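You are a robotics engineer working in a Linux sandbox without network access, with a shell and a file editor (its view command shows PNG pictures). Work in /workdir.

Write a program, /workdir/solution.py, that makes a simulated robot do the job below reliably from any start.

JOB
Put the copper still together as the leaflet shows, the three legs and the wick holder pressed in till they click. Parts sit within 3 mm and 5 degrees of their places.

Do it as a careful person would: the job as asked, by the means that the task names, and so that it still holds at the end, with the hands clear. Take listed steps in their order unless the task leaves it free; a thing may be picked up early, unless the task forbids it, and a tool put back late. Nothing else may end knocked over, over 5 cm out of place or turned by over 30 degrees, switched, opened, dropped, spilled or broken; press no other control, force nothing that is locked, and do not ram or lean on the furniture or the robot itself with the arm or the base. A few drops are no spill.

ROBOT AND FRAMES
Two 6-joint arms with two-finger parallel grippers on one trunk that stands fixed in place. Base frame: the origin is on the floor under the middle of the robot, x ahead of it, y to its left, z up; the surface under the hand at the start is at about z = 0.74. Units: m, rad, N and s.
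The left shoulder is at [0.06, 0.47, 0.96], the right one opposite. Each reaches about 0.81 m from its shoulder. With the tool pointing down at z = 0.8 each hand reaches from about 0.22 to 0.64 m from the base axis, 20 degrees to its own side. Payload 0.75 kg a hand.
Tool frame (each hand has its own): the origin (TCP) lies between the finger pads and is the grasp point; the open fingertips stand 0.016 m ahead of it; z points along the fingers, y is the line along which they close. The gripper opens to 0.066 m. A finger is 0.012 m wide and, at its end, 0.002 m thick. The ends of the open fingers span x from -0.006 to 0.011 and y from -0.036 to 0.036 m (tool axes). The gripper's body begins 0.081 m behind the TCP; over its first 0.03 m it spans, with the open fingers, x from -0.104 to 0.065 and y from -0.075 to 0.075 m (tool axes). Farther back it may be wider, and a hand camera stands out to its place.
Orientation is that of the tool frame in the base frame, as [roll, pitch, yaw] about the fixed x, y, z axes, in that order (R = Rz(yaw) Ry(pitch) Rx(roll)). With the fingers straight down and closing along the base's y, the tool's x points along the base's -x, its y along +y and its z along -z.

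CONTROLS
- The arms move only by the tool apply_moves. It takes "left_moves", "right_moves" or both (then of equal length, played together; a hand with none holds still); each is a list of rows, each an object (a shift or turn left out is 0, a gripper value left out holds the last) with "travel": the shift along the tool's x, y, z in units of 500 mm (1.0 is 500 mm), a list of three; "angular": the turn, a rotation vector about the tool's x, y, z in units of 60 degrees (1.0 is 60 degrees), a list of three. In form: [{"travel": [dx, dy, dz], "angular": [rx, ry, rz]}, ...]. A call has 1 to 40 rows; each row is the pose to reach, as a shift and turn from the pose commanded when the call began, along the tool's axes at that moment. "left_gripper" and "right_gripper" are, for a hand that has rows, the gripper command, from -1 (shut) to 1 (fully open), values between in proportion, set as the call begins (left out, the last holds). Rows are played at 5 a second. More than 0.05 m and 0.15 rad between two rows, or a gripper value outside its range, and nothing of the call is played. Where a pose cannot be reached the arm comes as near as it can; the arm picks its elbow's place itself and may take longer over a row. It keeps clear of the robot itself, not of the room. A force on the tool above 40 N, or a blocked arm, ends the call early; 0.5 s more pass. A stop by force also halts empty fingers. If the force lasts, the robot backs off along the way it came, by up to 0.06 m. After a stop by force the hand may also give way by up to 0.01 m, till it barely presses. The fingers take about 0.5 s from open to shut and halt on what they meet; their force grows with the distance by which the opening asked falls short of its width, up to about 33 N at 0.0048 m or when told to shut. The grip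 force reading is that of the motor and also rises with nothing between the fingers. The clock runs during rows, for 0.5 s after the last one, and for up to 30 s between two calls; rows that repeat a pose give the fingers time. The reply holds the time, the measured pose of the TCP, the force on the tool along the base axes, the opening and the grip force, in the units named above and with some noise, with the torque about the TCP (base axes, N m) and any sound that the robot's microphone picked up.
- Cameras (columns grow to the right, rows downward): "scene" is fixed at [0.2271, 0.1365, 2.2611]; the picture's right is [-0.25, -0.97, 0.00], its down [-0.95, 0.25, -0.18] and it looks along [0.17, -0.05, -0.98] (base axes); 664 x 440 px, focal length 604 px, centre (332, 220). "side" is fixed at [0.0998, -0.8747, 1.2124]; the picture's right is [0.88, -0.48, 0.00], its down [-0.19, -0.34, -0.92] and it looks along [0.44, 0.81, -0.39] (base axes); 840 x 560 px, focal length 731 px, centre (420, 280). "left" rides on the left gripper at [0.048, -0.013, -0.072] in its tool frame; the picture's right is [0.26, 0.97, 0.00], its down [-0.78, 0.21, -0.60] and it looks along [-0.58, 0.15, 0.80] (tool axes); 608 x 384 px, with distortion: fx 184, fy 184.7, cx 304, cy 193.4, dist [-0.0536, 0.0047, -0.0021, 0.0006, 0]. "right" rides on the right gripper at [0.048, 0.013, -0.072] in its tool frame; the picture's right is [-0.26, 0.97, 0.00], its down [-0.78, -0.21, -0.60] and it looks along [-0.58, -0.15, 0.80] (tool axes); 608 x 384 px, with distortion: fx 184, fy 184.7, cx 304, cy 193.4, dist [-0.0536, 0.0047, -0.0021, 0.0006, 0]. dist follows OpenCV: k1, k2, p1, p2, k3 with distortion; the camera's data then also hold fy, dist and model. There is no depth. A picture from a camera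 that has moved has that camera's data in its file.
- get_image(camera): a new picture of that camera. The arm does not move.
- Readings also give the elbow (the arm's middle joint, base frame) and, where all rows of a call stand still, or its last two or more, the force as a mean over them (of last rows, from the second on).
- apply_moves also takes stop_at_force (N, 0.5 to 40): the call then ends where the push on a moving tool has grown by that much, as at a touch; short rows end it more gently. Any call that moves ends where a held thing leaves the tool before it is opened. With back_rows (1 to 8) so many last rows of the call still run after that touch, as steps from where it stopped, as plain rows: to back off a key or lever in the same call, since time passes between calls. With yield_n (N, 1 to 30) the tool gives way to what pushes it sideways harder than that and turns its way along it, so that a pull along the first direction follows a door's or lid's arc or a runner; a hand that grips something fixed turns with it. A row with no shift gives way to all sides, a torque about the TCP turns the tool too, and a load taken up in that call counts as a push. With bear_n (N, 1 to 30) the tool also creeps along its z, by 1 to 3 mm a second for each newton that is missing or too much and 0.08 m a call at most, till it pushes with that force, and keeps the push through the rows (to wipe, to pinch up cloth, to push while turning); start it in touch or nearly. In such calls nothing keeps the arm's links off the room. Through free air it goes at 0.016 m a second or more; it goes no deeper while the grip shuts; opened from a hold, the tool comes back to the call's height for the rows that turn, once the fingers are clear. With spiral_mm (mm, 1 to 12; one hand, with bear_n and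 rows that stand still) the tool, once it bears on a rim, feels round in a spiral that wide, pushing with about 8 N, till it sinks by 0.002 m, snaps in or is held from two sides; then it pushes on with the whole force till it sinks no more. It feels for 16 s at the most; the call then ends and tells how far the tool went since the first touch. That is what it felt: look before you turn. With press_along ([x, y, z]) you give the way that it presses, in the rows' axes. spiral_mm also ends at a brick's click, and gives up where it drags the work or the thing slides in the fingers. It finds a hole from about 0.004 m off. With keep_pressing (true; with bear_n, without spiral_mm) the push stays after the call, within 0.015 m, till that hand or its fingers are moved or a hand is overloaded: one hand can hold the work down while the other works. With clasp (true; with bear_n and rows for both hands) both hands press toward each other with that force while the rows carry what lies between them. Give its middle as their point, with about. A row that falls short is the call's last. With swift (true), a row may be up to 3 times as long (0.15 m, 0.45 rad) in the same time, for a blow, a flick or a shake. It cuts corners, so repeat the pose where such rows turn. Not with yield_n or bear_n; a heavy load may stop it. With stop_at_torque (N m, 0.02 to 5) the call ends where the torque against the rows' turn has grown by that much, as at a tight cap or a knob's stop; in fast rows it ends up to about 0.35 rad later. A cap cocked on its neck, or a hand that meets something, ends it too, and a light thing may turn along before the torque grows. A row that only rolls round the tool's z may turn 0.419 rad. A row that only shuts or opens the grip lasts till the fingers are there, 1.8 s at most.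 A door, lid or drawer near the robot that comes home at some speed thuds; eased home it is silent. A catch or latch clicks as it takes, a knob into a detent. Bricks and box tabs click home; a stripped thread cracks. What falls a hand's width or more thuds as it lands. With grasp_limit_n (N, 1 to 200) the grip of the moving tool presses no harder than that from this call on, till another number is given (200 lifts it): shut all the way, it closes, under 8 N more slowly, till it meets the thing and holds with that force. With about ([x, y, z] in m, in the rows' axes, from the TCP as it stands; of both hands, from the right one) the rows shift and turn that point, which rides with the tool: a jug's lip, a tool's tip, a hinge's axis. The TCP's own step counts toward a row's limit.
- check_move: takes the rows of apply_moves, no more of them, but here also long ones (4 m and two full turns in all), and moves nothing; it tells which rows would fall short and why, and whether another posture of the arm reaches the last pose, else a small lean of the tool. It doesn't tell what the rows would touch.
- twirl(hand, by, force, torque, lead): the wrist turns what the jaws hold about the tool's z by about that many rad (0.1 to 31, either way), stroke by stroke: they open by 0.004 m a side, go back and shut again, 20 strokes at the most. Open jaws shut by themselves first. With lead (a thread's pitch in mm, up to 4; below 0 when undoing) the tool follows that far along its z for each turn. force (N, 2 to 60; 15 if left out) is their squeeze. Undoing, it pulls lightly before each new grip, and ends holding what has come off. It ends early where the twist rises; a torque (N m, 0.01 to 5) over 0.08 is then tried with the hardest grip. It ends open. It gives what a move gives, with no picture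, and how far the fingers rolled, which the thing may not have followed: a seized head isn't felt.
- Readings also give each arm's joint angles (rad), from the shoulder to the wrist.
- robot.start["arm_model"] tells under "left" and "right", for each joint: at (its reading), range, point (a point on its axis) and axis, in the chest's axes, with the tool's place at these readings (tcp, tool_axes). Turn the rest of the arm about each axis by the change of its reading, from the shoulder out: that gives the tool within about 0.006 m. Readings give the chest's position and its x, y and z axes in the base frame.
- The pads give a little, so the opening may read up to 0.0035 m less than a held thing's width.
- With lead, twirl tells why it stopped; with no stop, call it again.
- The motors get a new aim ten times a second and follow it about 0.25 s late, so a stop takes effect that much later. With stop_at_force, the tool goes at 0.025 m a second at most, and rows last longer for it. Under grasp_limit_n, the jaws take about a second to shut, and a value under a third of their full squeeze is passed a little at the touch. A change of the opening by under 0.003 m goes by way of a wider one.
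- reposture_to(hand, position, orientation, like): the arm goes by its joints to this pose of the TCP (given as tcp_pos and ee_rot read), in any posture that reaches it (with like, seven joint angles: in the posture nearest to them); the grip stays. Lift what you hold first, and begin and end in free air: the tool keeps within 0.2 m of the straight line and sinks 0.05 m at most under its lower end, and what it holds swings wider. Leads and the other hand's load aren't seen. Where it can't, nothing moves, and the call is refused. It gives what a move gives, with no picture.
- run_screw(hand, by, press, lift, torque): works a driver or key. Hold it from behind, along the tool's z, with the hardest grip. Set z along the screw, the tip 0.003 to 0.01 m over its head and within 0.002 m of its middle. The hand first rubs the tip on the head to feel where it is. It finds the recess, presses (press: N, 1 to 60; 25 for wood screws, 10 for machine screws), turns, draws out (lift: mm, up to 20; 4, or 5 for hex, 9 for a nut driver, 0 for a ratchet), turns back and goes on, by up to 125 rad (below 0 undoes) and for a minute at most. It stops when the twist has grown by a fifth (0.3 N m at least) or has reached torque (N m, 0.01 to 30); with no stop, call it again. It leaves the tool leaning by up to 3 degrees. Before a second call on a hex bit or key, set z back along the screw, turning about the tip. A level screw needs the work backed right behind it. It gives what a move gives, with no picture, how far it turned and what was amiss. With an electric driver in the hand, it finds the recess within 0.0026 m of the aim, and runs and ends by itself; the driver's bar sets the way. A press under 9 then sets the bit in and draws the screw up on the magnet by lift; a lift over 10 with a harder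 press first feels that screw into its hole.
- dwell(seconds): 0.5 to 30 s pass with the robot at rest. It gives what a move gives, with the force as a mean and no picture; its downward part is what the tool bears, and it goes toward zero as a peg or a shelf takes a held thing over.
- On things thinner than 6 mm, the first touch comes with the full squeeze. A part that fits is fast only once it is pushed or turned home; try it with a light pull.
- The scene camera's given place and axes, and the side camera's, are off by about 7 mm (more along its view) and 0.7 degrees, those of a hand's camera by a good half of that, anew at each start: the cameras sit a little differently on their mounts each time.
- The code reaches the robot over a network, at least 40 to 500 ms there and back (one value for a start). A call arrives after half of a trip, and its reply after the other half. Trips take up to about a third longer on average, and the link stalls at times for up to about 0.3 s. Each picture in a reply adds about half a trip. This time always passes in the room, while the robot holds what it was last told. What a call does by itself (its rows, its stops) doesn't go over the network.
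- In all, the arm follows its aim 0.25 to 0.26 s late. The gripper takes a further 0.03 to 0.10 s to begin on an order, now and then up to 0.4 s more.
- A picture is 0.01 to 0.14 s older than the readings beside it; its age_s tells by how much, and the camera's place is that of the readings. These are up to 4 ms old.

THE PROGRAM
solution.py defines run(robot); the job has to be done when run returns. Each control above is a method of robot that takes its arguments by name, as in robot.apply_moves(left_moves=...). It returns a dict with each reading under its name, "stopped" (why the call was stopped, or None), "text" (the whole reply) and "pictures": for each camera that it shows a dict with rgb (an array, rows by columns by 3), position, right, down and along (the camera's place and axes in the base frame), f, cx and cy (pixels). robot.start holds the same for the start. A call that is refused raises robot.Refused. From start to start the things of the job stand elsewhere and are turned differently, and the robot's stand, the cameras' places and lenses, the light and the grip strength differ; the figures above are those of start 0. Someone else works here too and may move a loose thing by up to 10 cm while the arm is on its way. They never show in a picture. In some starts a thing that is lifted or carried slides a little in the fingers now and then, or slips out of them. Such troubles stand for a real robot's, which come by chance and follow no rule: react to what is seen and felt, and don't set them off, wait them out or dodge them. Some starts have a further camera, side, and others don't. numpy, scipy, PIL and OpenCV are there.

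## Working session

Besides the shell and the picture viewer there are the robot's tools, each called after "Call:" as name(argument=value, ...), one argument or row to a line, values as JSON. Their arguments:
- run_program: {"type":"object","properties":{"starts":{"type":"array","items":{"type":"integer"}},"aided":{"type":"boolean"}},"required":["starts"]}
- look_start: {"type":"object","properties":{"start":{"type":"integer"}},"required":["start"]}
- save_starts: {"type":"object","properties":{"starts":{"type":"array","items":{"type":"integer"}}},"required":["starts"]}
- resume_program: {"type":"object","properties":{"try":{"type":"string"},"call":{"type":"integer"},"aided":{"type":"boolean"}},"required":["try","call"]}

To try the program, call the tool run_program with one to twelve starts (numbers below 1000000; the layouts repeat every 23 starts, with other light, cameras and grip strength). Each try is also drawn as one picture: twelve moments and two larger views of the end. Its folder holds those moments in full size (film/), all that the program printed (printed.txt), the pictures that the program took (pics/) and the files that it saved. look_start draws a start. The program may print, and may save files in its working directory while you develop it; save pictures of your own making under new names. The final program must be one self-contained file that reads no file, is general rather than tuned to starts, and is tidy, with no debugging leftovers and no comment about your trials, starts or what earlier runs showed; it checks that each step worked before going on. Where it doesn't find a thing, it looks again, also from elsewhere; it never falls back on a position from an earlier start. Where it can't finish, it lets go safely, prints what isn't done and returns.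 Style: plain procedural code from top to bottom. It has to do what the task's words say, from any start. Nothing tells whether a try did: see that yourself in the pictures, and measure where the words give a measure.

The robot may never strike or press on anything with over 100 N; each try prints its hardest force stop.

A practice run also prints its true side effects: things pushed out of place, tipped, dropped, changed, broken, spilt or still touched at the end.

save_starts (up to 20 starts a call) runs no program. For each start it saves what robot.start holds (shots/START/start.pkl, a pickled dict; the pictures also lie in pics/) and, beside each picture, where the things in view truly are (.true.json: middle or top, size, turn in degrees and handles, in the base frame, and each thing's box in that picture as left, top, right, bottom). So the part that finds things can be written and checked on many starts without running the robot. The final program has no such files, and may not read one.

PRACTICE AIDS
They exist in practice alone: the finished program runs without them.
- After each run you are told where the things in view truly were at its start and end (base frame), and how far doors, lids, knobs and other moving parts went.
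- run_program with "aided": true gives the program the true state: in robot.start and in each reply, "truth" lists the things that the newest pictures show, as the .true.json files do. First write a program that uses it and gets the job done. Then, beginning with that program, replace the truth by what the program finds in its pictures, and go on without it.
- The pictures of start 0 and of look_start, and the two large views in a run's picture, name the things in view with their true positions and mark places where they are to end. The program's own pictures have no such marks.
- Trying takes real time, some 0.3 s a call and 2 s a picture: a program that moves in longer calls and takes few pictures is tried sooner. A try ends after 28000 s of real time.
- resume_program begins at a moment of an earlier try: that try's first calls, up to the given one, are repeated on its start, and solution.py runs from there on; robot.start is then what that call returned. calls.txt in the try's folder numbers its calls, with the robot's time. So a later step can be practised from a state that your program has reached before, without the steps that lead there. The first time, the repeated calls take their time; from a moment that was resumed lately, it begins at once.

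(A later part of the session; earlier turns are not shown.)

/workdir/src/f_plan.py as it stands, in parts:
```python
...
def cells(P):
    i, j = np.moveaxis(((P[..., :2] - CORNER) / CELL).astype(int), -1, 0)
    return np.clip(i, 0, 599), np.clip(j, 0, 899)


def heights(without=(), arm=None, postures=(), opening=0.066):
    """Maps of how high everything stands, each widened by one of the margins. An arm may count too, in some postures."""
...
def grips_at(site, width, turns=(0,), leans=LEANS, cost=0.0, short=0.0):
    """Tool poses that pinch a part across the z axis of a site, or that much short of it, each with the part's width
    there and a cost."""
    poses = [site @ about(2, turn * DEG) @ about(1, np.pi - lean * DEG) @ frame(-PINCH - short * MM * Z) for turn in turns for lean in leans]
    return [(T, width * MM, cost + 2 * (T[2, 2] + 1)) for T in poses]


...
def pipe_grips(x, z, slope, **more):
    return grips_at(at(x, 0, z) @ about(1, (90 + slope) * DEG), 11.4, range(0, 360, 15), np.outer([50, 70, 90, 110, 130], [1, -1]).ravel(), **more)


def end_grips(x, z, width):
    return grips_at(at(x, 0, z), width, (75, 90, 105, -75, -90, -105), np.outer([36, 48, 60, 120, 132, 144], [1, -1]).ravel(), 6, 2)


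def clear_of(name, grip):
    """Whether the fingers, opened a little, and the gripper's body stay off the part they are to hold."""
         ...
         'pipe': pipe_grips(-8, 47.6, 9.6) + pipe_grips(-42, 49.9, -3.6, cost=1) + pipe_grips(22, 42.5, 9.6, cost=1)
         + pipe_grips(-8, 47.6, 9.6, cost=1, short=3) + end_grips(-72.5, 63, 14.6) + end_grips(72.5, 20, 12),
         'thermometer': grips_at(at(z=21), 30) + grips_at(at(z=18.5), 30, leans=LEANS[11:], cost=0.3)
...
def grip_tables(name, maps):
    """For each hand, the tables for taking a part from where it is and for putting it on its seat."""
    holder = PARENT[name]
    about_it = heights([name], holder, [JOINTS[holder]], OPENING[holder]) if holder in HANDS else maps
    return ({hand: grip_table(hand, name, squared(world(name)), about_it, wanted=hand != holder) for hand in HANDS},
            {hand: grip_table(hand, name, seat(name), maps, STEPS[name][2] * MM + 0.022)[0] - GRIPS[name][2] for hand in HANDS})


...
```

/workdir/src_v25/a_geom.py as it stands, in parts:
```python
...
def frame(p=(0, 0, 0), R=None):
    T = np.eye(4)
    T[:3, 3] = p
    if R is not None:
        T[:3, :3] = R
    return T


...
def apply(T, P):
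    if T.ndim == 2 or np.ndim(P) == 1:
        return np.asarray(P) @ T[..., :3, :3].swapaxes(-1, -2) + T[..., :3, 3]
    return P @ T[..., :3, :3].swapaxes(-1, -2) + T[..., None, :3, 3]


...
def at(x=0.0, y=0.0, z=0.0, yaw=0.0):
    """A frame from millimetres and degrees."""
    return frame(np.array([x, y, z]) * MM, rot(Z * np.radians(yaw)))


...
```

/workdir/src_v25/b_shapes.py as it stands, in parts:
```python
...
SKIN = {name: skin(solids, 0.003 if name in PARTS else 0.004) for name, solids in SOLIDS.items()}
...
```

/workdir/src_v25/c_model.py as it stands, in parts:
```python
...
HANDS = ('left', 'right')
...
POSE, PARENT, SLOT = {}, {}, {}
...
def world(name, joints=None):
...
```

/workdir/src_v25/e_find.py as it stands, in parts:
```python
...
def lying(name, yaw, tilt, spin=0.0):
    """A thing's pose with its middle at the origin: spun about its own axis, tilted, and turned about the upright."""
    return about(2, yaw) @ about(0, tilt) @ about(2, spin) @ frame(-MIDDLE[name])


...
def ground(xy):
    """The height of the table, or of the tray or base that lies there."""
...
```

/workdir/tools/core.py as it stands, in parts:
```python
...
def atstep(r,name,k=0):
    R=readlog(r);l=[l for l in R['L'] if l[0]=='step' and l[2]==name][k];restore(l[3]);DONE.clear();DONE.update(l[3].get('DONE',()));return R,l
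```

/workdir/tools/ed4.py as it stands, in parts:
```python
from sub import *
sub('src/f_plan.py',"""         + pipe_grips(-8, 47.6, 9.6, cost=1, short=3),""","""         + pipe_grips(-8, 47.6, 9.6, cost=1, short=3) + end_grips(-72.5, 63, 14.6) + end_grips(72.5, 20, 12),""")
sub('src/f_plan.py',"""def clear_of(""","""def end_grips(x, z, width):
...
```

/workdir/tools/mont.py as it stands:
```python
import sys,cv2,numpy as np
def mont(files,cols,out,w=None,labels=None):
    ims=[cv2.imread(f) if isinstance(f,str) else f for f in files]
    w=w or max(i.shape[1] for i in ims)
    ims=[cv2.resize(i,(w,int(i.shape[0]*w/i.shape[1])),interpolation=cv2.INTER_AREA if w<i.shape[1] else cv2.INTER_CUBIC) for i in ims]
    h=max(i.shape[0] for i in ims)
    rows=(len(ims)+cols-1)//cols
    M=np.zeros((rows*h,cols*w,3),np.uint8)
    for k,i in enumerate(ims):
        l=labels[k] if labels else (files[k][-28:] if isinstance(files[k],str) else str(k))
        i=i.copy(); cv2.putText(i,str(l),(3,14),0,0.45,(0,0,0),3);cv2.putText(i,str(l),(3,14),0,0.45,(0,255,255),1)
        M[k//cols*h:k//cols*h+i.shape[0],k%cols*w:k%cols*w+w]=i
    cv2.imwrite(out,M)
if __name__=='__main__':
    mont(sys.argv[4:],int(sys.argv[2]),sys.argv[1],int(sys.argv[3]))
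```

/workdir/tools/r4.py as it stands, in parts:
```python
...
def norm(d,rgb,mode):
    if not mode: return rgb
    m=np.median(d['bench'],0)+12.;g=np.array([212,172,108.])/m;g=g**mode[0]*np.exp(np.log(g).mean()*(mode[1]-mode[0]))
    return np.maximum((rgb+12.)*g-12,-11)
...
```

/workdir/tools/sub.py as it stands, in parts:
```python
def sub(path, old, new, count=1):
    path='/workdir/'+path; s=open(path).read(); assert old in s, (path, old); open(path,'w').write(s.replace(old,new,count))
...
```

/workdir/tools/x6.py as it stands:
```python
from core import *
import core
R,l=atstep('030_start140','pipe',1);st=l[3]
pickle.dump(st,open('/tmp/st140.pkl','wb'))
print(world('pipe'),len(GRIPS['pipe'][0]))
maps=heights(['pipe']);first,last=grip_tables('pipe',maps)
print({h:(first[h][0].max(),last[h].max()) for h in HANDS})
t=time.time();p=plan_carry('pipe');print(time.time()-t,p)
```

```bash
cd /workdir/tools; export OPENBLAS_NUM_THREADS=1; cat sub.py; cat > e1.py <<'EOF'
from sub import *
sub('src/f_plan.py','''def end_grips(x, z, width):
    return grips_at(at(x, 0, z), width, (75, 90, 105, -75, -90, -105), np.outer([36, 48, 60, 120, 132, 144], [1, -1]).ravel(), 6, 2)


''','')
sub('src/f_plan.py','''         + pipe_grips(-8, 47.6, 9.6, cost=1, short=3) + end_grips(-72.5, 63, 14.6) + end_grips(72.5, 20, 12),''',
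'''         + pipe_grips(-8, 47.6, 9.6, cost=1, short=3) + pipe_grips(-42, 49.9, -3.6, cost=2, short=3)
         + pipe_grips(-8, 47.6, 9.6, cost=7, short=4.8) + pipe_grips(-42, 49.9, -3.6, cost=7, short=4.8),''')
EOF
python3 e1.py; python3 x6.py; sed -n 125,165p ../src/e_find.py; sed -n 60,105p ../src/b_shapes.py
```

```text
def sub(path, old, new, count=1):
    path='/workdir/'+path; s=open(path).read(); assert old in s, (path, old); open(path,'w').write(s.replace(old,new,count))
def between(path, a, b, new):
    path='/workdir/'+path; s=open(path).read(); i=s.index(a); j=s.index(b,i+1) if b else len(s); open(path,'w').write(s[:i]+new+s[j:])
[[-0.33 -0.15 -0.93  0.71]
 [-0.94 -0.03  0.34 -0.24]
 [-0.08  0.99 -0.13  0.75]
 [ 0.    0.    0.    1.  ]] 1532
{'left': (np.float64(-inf), np.float64(-0.9053049149928734)), 'right': (np.float64(-4.533281741996716), np.float64(-2.046299430527011))}
plan pipe right -16.135316342626417 [  0.    -0.   100.    35.     0.    91.51]
2.506225824356079 {'hand': 'right', 'grip': array([[ 0.94, -0.06, -0.34, -0.04],
       [-0.34,  0.  , -0.94,  0.01],
       [ 0.06,  1.  , -0.02,  0.05],
       [ 0.  ,  0.  ,  0.  ,  1.  ]]), 'width': np.float64(0.0114), 'halfway': array([[-0.5 ,  0.87,  0.  ,  0.35],
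       [-0.87, -0.5 , -0.  ,  0.  ],
       [ 0.  , -0.  ,  1.  ,  0.92],
       [ 0.  ,  0.  ,  0.  ,  1.  ]]), 'held_out': True}


def rest_height(name, tilt, spin=0.0):
    """How high a thing's middle is when it rests on a flat face with that tilt."""
    return -apply(lying(name, 0, tilt, spin), SKIN[name])[:, 2].min()


def other_rests(name):
    """The tilts at which a part can lie: on those sides of its section's hull that are under its centre."""
    if name not in ROUND:
        return {'bracket': [np.pi - 0.28], 'pipe': [np.pi / 2, -np.pi / 2]}.get(name, [])
    section = np.vstack([solid['P'] for solid in SOLIDS[name]])
    section = np.vstack([section, section * [-1, 1]])
    section = section[ConvexHull(section).vertices]
    sides = np.roll(section, -1, 0) - section
    along = np.sum(([0, SKIN[name][:, 2].mean()] - section) * unit(sides), 1)
    under = (along > 0) & (along < np.linalg.norm(sides, axis=1)) & (np.linalg.norm(sides, axis=1) > 6 * MM)
    return [tilt for tilt in heading(sides[under]) % (2 * np.pi) if 0.5 < tilt < 3.2]


def proposals(name, sheets, tilt, spots, count, spin=0.0, lift=0.0):
    """The likeliest poses of a thing with that tilt, among some spots on the bench or that high above them."""
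    floor = np.full(len(spots), TABLE) if name not in PARTS else ground(spots) + lift
    places = np.c_[spots, floor + (rest_height(name, tilt, spin) if name in PARTS else MIDDLE[name][2])]
    swept = SIZE[name] * (np.sin(tilt) if name in ROUND else 1)
    turns = max(1, int(2 * np.pi * swept / (0.008 if name in PARTS else 0.011)))
    scores = np.zeros((turns, len(places)), np.float32)
    for sheet in sheets:
        add_scores(scores, name, sheet, tilt, spin, places)
    if name == 'leaflet':
        scores[:turns // 2] = -np.inf  # it faces the robot
    best, found = scores.max(0), []
    for _ in range(count):
        k = best.argmax()
        yaw = 2 * np.pi * scores[:, k].argmax() / turns
        found.append((float(best[k]), frame(places[k]) @ lying(name, yaw, tilt, spin)))
        best[np.linalg.norm(spots - spots[k], axis=1) < 0.02] = -np.inf
    return found


def colour_evidence(views, name):
    'bottle': [lathe([(0, 0, BROWN), (17, 0), (18, 1), (18, 36), (17.2, 41.5), (8.8, 48.8), (8.8, 60), (6, 60), (6, 45),
                      (0, 45)])],
    'funnel': [lathe([(0, 0, WHITE), (4.3, 0), (4.3, 13.8), (8.4, 14), (19, 27.2), (19, 36), (16.7, 36), (16.7, 28.2),
                      (0, 15)])],
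    'bracket': [lathe([(29.8, 0, GREEN), (36, 0), (36, 7.6), (29.8, 7.6)]), square(0, 52, 10.9, (0, 30), GREEN),
                block((-7, 7), (33, 43), (0, 7.6), GREEN, drawn=False),
                mark([(5.2 * a, 52 + 5.2 * b, 30) for a, b in ((1, 1), (1, -1), (-1, -1), (-1, 1), (1, 1))])],
    'cooling pot': [lathe([(0, 0, COPPER), (3.5, 0), (3.5, 9.8), (25.5, 9.8), (28.7, 11.8), (28.7, 44.3, BRASS), (33, 44.3),
                           (33, 47.5), (28.7, 47.5, COPPER), (28.7, 78), (27.5, 78), (27.5, 11.8), (0, 11.8)])],
    'coil': [lathe([(21, 0.4, COPPER), (22, 0.4), (24, 1.4), (25, 3.4), (25, 49.5), (24, 51.5), (22, 52.5), (20, 51.5),
                    (19, 49.5), (19, 3)], plain=23),
             lathe([(0, 68, COPPER), (4, 68, BRASS), (9.5, 72.1), (9.5, 88), (7.2, 88), (5.2, 86.5), (5.2, 74), (0, 74)])],
    'pipe': [lathe([(0, 27.7, BRASS), (4.5, 27.7), (4.5, 37.4), (8.1, 37.4), (8.1, 39.6), (7.3, 39.6, COPPER), (7.3, 69.8),
                    (4.1, 69.8), (4.1, 58), (0, 58)], at(-72.5)),
             lathe([(0, 0, BRASS), (4.5, 0), (4.5, 9.7), (8.1, 9.7), (8.1, 12), (6.2, 12, COPPER), (6.2, 19), (5.7, 21),
                    (5.7, 29.7), (0, 29.7)], at(72.5)),
             tube((-68.5, 0, 48.2), (-27, 0, 50.8), 5.7, COPPER), tube((-27, 0, 50.8), (68, 0, 34.7), 5.7, COPPER),
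             tube((68, 0, 34.7), (72.5, 0, 29.7), 5.7, COPPER)],
    'thermometer': [lathe([(0, 0, STEEL), (2.5, 0), (2.5, 13.9), (15, 13.9), (15, 23, WHITE), (0, 23)])],
}
FURNITURE, FLOORS = ('leaflet', 'left tray', 'right tray'), ('left tray', 'right tray', 'base')
PARTS = [name for name in SOLIDS if name not in ('base', 'burner with wick', *FURNITURE)]
ROUND = [name for name in PARTS if name not in ('ring', 'bracket', 'pipe')]
SKIN = {name: skin(solids, 0.003 if name in PARTS else 0.004) for name, solids in SOLIDS.items()}
MIDDLE = {name: Z * (P[:, 2].min() + P[:, 2].max()) / 2 for name, P in SKIN.items()}
MIDDLE['base'] = Z * BASE_TOP * MM
SIZE = {name: np.linalg.norm(P - MIDDLE[name], axis=1).max() for name, P in SKIN.items()}

HOLDERS = {'ring': [('left tray', at(-56, -90, 16.5, yaw)) for yaw in range(0, 120, 15)], 'pipe': [('right tray', at(0.7, 130, 11.7))],
           **{leg: [('left tray', at(x, 125, 9.6))] for leg, x in zip(LEGS, (-5, -47, -89))}}
SWATCHES = {COPPER: '78310d a24f1a 7f2b06 5c1b05 ac470d aa5e2a 6e3415 ab6c41 4c0d02 cf996e 2e0601',
            BRASS: '6c3e0f 5f2904 925c0d 804306 9e7220 7f5729 491602 bd9847 bc9f6f f2ebc1 2d1304 2a0801',
            GREEN: '568564 71936f 37371f 827b5e 373017 6c5c37 433415 546143 9eaf9c 2b3e29 292f1c',
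            STEEL: 'f8f8f3 cdc5b7 bba882 ae956a c9b99d 988d7a b28f5a 7d6e57 97703d 8b8e89 636052 605139',
            WHITE: 'fdfefb f2ece0 d0c5ad b4a283 87816d 937c5d a8a99c 4f4939 70583c 575548',
            BROWN: '351209 421d11 6a2f1d 2a120b 56351e 4f2a11 3a2114 6a3a29 3d1909 37271a 644436',
            WALNUT: 'b3793a 955c26 ce9352 6c3d17 ac8052 7d532b b58f6a c2a78e e9e1d8 48210a',
            PINE: 'e0c797 ad9a6b fcf6ca a58957 c6b998 fdfdea 745d34 b68c4e 735227 75613e 5d3815 ffffff ffffff ffffff',
            PAPER: 'a1957d cbb7a0 c8c2af b39d7e 776b58 8a7557 7c5e3e 4e402c 46301c 5a2e15'}

FINGERS = {side: finger(side) for side in (1, -1)}
GRIPPER = [block((-28, 28), (-72, 72), (-112, -81), DARK, drawn=False), block((-25, 26), (-60, 60), (-81, -68.5), DARK, drawn=False),
           block((-104, -28), (-28, 28), (-140, -81), DARK, drawn=False), block((-36, 36), (-36, 36), (-215, -112), DARK, drawn=False)]
HOUSING = [block((25, 66), (-36, 36), (-112, -62), DARK)]
LIMB = [block((-35, 35), (-35, 35), (0, 300), DARK, drawn=False)]
TRUNK = [block((60, 168), (-620, 620), (830, 835), DARK), *[lathe([(0, 990, DARK), (80, 990), (0, 1000)], at(60, y)) for y in (470, -470)]]
```

```bash
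cd /workdir/tools; export OPENBLAS_NUM_THREADS=1; cat > x8.py <<'EOF'
from core import *
import core
core.trace=lambda *a:None
R,l=atstep('030_start140','pipe',1)
rng=np.random.default_rng(0)
maps=heights(['pipe'])
home=apply(world('right tray'),np.array([0,.13,0]))
n=0
while n<40:
    spot=home[:2]+rng.normal(0,0.09,2);yaw=rng.uniform(0,6.28);tilt=rng.choice([-1,1])*np.pi/2+rng.normal(0,0.05)
    T=frame([*spot,ground(spot)+0.0068+rng.normal(0,0.001)])@lying('pipe',yaw,tilt)
    P=apply(T,SKIN['pipe'])
    if np.any(P[:,2]<maps[cells(P)][:,0]-0.005): continue
    n+=1;POSE['pipe']=T
    first,last=grip_tables('pipe',maps)
    print(n,spot.round(2),round(yaw,1),round(np.linalg.norm(spot-[.06,-.47]),2),[round(first[h][0].max(),1) for h in HANDS])
EOF
python3 x8.py
```

```text
1 [ 0.6  -0.23] 0.3 0.59 [np.float64(-inf), np.float64(-1.5)]
2 [ 0.59 -0.43] 0.2 0.53 [np.float64(-inf), np.float64(-1.7)]
3 [ 0.56 -0.18] 2.7 0.58 [np.float64(-inf), np.float64(-2.4)]
4 [ 0.72 -0.33] 2.0 0.68 [np.float64(-inf), np.float64(-5.4)]
5 [ 0.54 -0.34] 1.5 0.49 [np.float64(-inf), np.float64(-1.1)]
6 [ 0.39 -0.18] 4.5 0.43 [np.float64(-6.0), np.float64(-1.5)]
7 [ 0.49 -0.19] 2.6 0.51 [np.float64(-inf), np.float64(-1.5)]
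8 [ 0.51 -0.26] 0.8 0.5 [np.float64(-inf), np.float64(-1.7)]
9 [ 0.48 -0.43] 6.1 0.42 [np.float64(-inf), np.float64(-1.7)]
10 [ 0.64 -0.23] 4.7 0.63 [np.float64(-inf), np.float64(-inf)]
11 [ 0.47 -0.12] 0.0 0.54 [np.float64(-6.4), np.float64(-1.2)]
12 [ 0.44 -0.15] 0.5 0.5 [np.float64(-inf), np.float64(-1.4)]
13 [ 0.49 -0.25] 0.0 0.49 [np.float64(-inf), np.float64(-1.8)]
14 [ 0.32 -0.21] 0.5 0.37 [np.float64(-4.3), np.float64(-1.2)]
15 [ 0.61 -0.22] 2.8 0.61 [np.float64(-inf), np.float64(-1.3)]
16 [ 0.65 -0.24] 4.5 0.63 [np.float64(-inf), np.float64(-5.2)]
17 [ 0.72 -0.22] 0.5 0.71 [np.float64(-inf), np.float64(-2.9)]
18 [ 0.68 -0.34] 0.7 0.63 [np.float64(-inf), np.float64(-2.9)]
19 [ 0.5  -0.21] 4.6 0.51 [np.float64(-inf), np.float64(-1.6)]
20 [ 0.46 -0.3 ] 4.8 0.43 [np.float64(-inf), np.float64(-1.9)]
21 [ 0.78 -0.34] 3.6 0.73 [np.float64(-inf), np.float64(-inf)]
22 [ 0.56 -0.32] 1.8 0.52 [np.float64(-inf), np.float64(-1.2)]
23 [ 0.51 -0.13] 4.2 0.56 [np.float64(-inf), np.float64(-1.7)]
24 [ 0.45 -0.1 ] 1.6 0.54 [np.float64(-1.9), np.float64(-1.1)]
25 [ 0.56 -0.44] 3.6 0.5 [np.float64(-inf), np.float64(-2.3)]
26 [ 0.52 -0.25] 0.5 0.51 [np.float64(-inf), np.float64(-1.7)]
27 [ 0.6 -0.2] 3.0 0.61 [np.float64(-inf), np.float64(-1.1)]
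28 [ 0.64 -0.19] 1.8 0.65 [np.float64(-inf), np.float64(-5.3)]
29 [ 0.42 -0.13] 1.8 0.49 [np.float64(-4.4), np.float64(-1.7)]
30 [ 0.72 -0.23] 4.1 0.7 [np.float64(-inf), np.float64(-inf)]
31 [ 0.68 -0.26] 3.7 0.66 [np.float64(-inf), np.float64(-7.1)]
32 [ 0.47 -0.24] 4.7 0.47 [np.float64(-inf), np.float64(-1.6)]
33 [ 0.54 -0.19] 6.1 0.55 [np.float64(-inf), np.float64(-1.6)]
34 [ 0.8  -0.37] 4.6 0.75 [np.float64(-inf), np.float64(-inf)]
35 [ 0.58 -0.19] 6.2 0.6 [np.float64(-inf), np.float64(-1.7)]
36 [ 0.56 -0.25] 4.5 0.55 [np.float64(-inf), np.float64(-1.8)]
37 [ 0.75 -0.3 ] 1.6 0.71 [np.float64(-inf), np.float64(-inf)]
38 [ 0.59 -0.33] 0.9 0.55 [np.float64(-inf), np.float64(-1.1)]
39 [ 0.53 -0.28] 5.1 0.51 [np.float64(-inf), np.float64(-2.0)]
40 [ 0.63 -0.17] 3.7 0.64 [np.float64(-inf), np.float64(-5.1)]
```

```bash
cd /workdir; grep -n -A60 "STEP first leg" runs/030_start135/trace.txt | cut -c1-200 | head -120
```

```text
59:[112 p49 210s] STEP first leg
60-[112 p49 210s] plan first leg left -1.55 False
61-[116 p50 223s] pick first leg 0.77 [  6.6   1.3  51.7  -8.  -11.   -4.5]
62-[118 p51 225s] pick first leg 0.73 [ 4.   0.4 25.1  2.7 -4.8  1.6]
63-[120 p52 227s] pick first leg 0.77 [ 2.   0.  -0.6  2.9  5.9 -2.8]
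64-[122 p53 228s] pick first leg 0.75 [-0.2 -0.4 -2.1 -0.6 -1.9  6.5]
65-[124 p54 230s] pick first leg 0.76 [-0.2 -1.  -1.2  2.4 -1.3  0.3]
66-[126 p54 232s] shut 14.5 32.7
67-[128 p55 234s] lifted 14.5 0.67 [ 0.1  0.1  0.3 19.3  2.4 -3.4]
68-[132 p57 245s] check 0.65 0.7 0.7 [ -0.4  -1.5  32.9 -14.4   1.2  -0. ]
69-[135 p59 247s] check 0.63 0.71 0.71 [ 0.3  1.4 23.2 -0.1  5.1  0. ]
70-[138 p61 248s] check 0.61 0.71 0.71 [ 0.8  0.4 17.2 -0.3 -3.2  0. ]
71-[139 p61 250s] down [-0.9 -0.6  9.6  2.3  5.  -0. ] [-0.5 27.3 -0.7  2.7  2.6 -5.3] [2.3, -1.6, 2.7]
72-[140 p61 251s] down [ 0.5 -0.   1.9  1.2 -4.   0. ] [-2.9 19.4  3.7  4.  -7.5 -2.1] [-9.2, 5.3, 1.6]
73-[141 p61 252s] down [-0.2 -0.1 -1.1  1.4  1.4 -0. ] [-2.4 23.4  2.   3.9 -0.1 -3.5] [4.2, -2.3, 4.4]
74-[143 p63 252s] check 0.62 0.7 0.7 [-0.1 -0.2  0.8 -2.2 -1.8  0. ]
75-[144 p63 254s] push 6 [8.5, -5.9, 14.0] [ 1.  36.9 11.2  3.1  5.5  1.6]
76-[146 p65 254s] check 0.62 0.7 0.7 [-0.  -0.1 -0.1 -2.4 -1.6  0. ]
77-[147 p65 256s] push 10 [10.3, -7.0, 17.1] [ 1.6 50.  12.9  7.1 13.2  1.7]
78-[149 p67 256s] check 0.64 0.7 0.7 [ 0.   0.   0.  -1.3 -3.  -0. ]
79-[150 p67 257s] push 14 [8.0, -6.1, 19.1] [ 1.8 60.2 15.8  6.2 17.2  0.7]
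80-[152 p69 257s] check 0.63 0.7 0.7 [ 0.1 -0.  -0.1 -2.6 -3.2 -0. ]
81-[153 p69 259s] push 18 [12.5, -9.3, 20.3] [ 1.7 63.  15.5 10.  24.6 -3.2]
82-[155 p71 259s] wider first leg 0.42 0.64 13.04
83-[155 p71 259s] check 0.64 0.7 0.7 [ 0.3  0.1 -0.1 -0.4 -5.8 -0. ]
84-[158 p73 261s] wider base 0.45 0.71 50.27
85-[158 p73 261s] check 0.63 0.71 0.71 [ 0.4  0.1  0.3 -1.7 -7.9 -0. ]
86-[160 p75 261s] check 0.65 0.7 0.7 [ 0.3  0.1  0.5 -1.4 -5.6 -0. ]
87-[161 p75 264s] push 6 [5.6, -5.8, 12.4] [-0.1 35.8 13.7  7.7 -0.4 -2.1]
88-[163 p77 264s] check 0.64 0.7 0.7 [ 0.2  0.1 -0.2 -1.2 -7.  -0. ]
89-[164 p77 266s] push 10 [-1.8, -0.7, 11.0] [-0.1 53.1  6.6  7.4 14.5 -2.7]
90-[166 p79 266s] check 0.64 0.72 0.72 [ 0.2  0.1  0.1 -1.  -4.9  0. ]
91-[167 p79 268s] push 14 [10.1, -7.2, 16.9] [ 0.3 56.8 24.1  9.6  6.2 -3.6]
92-[169 p81 268s] check 0.62 0.71 0.71 [ 0.2  0.2  0.1  0.3 -4.5 -0. ]
93-[170 p81 270s] push 18 [8.2, -6.1, 20.7] [ 0.6 65.7 31.5  8.  11.5  0.6]
94-[172 p83 270s] check 0.64 0.7 0.7 [ 0.3  0.1  0.  -1.  -6.3  0. ]
95-[175 p85 272s] wider base 0.33 0.69 64.55
96-[175 p85 272s] check 0.63 0.69 0.69 [ 0.5  0.1  0.3 -3.3 -9.8  0. ]
97-[177 p87 272s] check 0.63 0.68 0.68 [ 0.4  0.1  0.7 -3.1 -6.8 -0. ]
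98-[178 p87 275s] push 6 [7.1, -5.4, 6.9] [ 2.4 35.3 15.   1.9 -5.7  0.4]
99-[180 p89 275s] check 0.63 0.69 0.69 [ 0.4  0.   0.1 -3.5 -6.6  0. ]
100-[181 p89 276s] push 10 [8.8, -5.5, 10.4] [ 2.4 44.9 22.   6.  -2.2 -1.3]
101-[183 p91 276s] check 0.64 0.69 0.69 [ 0.4  0.   0.2 -3.9 -5.7  0. ]
102-[184 p91 278s] push 14 [10.8, -7.9, 12.6] [ 2.9 56.8 22.8  7.3  6.1 -3.2]
103-[186 p93 278s] check 0.64 0.68 0.68 [ 0.3  0.2  0.1 -2.  -5.   0. ]
104-[187 p93 280s] push 18 [14.7, -9.6, 15.1] [ 2.  65.1 32.  10.1  7.7  0.3]
105-[189 p95 280s] check 0.64 0.68 0.68 [ 0.3  0.1  0.2 -2.3 -4.3 -0. ]
106-[194 p97 285s] check 0.66 0.69 0.69 [-0.3 -0.2  0.  -3.3  6.   0. ]
107-[194 p97 285s] PLACED first leg 0.35 0.02 0.39 [-65.3  39.8  11. ] [-65.3  39.8  11. ]
108-[194 p97 285s] STEP second leg
109-[194 p97 285s] plan second leg left -1.46 False
110-[198 p98 296s] pick second leg 0.74 [-5.9 -0.  47.2 -6.1 17.6 -2.9]
111-[200 p99 298s] pick second leg 0.81 [-5.6 -1.4 27.2  8.8  0.6 -0.6]
112-[202 p100 300s] pick second leg 0.79 [ 0.4 -1.8  1.7  5.3  3.7 -4.9]
113-[204 p101 301s] pick second leg 0.8 [ 0.2 -0.6  2.8  0.5 -0.9  2. ]
114-[206 p102 302s] pick second leg 0.81 [ 0.6  0.6 -1.4  0.  -1.2 -0.1]
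115-[208 p102 305s] shut 14.6 32.7
116-[210 p103 307s] wider second leg 0.63 0.62 0.3
117-[210 p103 307s] lifted 14.6 0.63 [ -0.1  -0.   -0.3 -16.6   4.9  -3. ]
118-[214 p105 318s] wider second leg 0.59 0.59 -0.28
119-[214 p105 318s] check 0.59 0.73 0.73 [-0.2  1.3 32.6  7.   4.6  0. ]
```

```bash
cd /workdir; grep -h "REPLY" runs/030_start*/trace.txt | sed 's/.*heard:/heard:/' | cut -c1-120 | sort | uniq -c | sort -rn | head -30; grep -n REPLY runs/030_start135/trace.txt | cut -c1-200 | head; sed -n 136,146p runs/030_start135/calls.txt | cut -c1-250; cat tools/devtail.py; cat tools/build.sh
```

```text
     31 heard: snap']
      1 [641 p271 937s] REPLY ['stopped in row 9 (right hand): the held thing left the tool; the commanded pose is now the measu
      1 [391 p164 611s] REPLY ['stopped in row 8 (right hand): the held thing left the tool; the commanded pose is now the measu
54:[103 p45 201s] REPLY ['heard: snap']
126:[226 p111 327s] REPLY ['heard: snap']
148:[263 p129 374s] REPLY ['heard: snap']
136 248.5 s apply_moves
137 248.6 s get_image
138 248.7 s get_image
139 250.0 s apply_moves
140 251.1 s apply_moves
141 252.1 s apply_moves
142 252.2 s get_image
143 252.3 s get_image
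144 253.8 s apply_moves
145 253.9 s get_image
146 254.0 s get_image


# ---- DEV
import ctypes, pickle, time, os, sys, traceback
_c = ctypes.CDLL(None); _c.mallopt(-3, 1 << 25); _c.mallopt(-1, 1 << 26)
cv2.setNumThreads(1)
np.set_printoptions(precision=1, suppress=True, linewidth=200)
DEV = dict(match={}, reply={}, n=0, pic=0, t0=time.time(), clock=0, truth=None)
def trace(*a):
    with open('trace.txt', 'a') as f: print(f"[{DEV['n']} p{DEV['pic']} {DEV['clock']:.0f}s]", *[round(x, 2) if isinstance(x, float) else x for x in a], file=f)
def dump(*item):
    with open('log.pkl', 'ab') as f: pickle.dump(item, f)
def state():
    return dict(POSE=dict(POSE), PARENT=dict(PARENT), SLOT=dict(SLOT), COV=COV[:6 * len(SLOT), :6 * len(SLOT)].copy(), JOINTS=dict(JOINTS), OPENING=dict(OPENING), AIM=dict(AIM), MISSES=dict(MISSES), BIAS=dict(BIAS), USUAL=dict(USUAL), READ=dict(READ), CLICKED=set(CLICKED), DONE=set(DONE))
class Spy:
    def __init__(s, r): s.r = r; s.start = r.start; s.Refused = r.Refused
    def __getattr__(s, k):
        def f(**a):
            g = getattr(s.r, k)(**a); DEV['n'] += 1; DEV['clock'] = g.get('clock', DEV['clock']); DEV['truth'] = g.get('truth') or DEV['truth']
            if k == 'get_image' and 'heard' in g['text']: trace('REPLY pic', [l for l in g['text'].split('\n') if 'heard' in l])
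            if k != 'get_image':
                DEV['reply'] = g
                dump('call', DEV['n'], k, a, {x: y for x, y in g.items() if x != 'pictures'})
                extra = [l for l in g['text'].split('\n') if not l.startswith(('left_', 'right_', 'clock', 'chest', 'left joints', 'right joints', 'stops so far'))]
                if extra or g['stopped']: trace('REPLY', extra)
            return g
        return f
_snap, _accept, _follow, _run, _advance = snap, accept, follow, run, advance
_look = look
def look(*a, **k):
    DEV['match'] = _look(*a, **k); return DEV['match']
def placed(name):
    if name not in POSE: return name, 'lost'
    b, h, l = offset(name, seat(name))
    return name, b * 1000, h * 1000, l / DEG, twist_of(inv(world('base')) @ world(name))[:3] * 1000, twist_of(inv(world(STEPS[name][0])) @ world(name))[:3] * 1000
def finals():
    return [f"\n   {n} {np.array(offset(n, seat(n))) * [1000, 1000, 57.3]} {MISSES.get(n)}" for n in STEPS if n in DONE and n in POSE]
def advance(robot, name):
    dump('step', DEV['n'], name, state(), DEV['pic'], DEV['clock']); return _advance(robot, name)
def resumed(robot):
    if robot.start.get('clock', 0) < 1: return False
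    st, n = pickle.load(open('/workdir/resume.pkl', 'rb')); DEV['n'] = n
    for k, v in st.items():
        if k == 'COV': COV[:len(v), :len(v)] = v
        else: globals()[k].update(v)
    if 'wick holder' in DONE and 'wick holder' not in POSE:
        for table in (SOLIDS, SKIN, MIDDLE, SIZE, GRIPS): table['burner'] = table['burner with wick']
    note(robot.start); return True
def snap(robot, camera):
    v = _snap(robot, camera); DEV['pic'] += 1; v['id'] = DEV['pic']
    cv2.imwrite(f"v{v['id']:03d}.png", v['rgb'][..., ::-1], [cv2.IMWRITE_PNG_COMPRESSION, 1])
    dump('view', DEV['n'], {k: x for k, x in v.items() if k != 'rgb'}, state(), DEV['truth']); return v
def accept(result, *a, **k):
    r = _accept(result, *a, **k); dump('fit', DEV['n'], DEV['pic'], dict(POSE), dict(PARENT), r['match'], r['count']); return r
def follow(robot, hand, postures, *a, **k):
    q0, a0 = JOINTS[hand], AIM[hand] - JOINTS[hand]; r = _follow(robot, hand, postures, *a, **k)
    dump('follow', DEV['n'], hand, q0, a0, np.array(postures), JOINTS[hand], a, k); return r
def run(robot):
    try: (assemble(Spy(robot)), finish(Spy(robot))) if resumed(robot) else _run(Spy(robot))
    except BaseException: print(traceback.format_exc()[-900:])
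    dump('end', DEV['n'], state())
    import resource; print(f"calls {DEV['n']} pics {DEV['pic']} cpu {time.process_time():.0f} wall {time.time() - DEV['t0']:.0f} mem {resource.getrusage(0).ru_maxrss >> 10}")
#!/bin/bash
# build.sh [final] : concatenates src/[a-h]_*.py into solution.py (dev build adds tools/devtail.py and an optional extra file)
cd /workdir
if [ "$1" = final ]; then cat src/[a-h]_*.py | grep -v '^ *trace(' > solution.py
else (echo "import os; os.environ['OPENBLAS_NUM_THREADS']='1'"; cat src/[a-h]_*.py $1 tools/devtail.py) > solution.py; fi
python3 -m py_compile solution.py && wc -l solution.py
```

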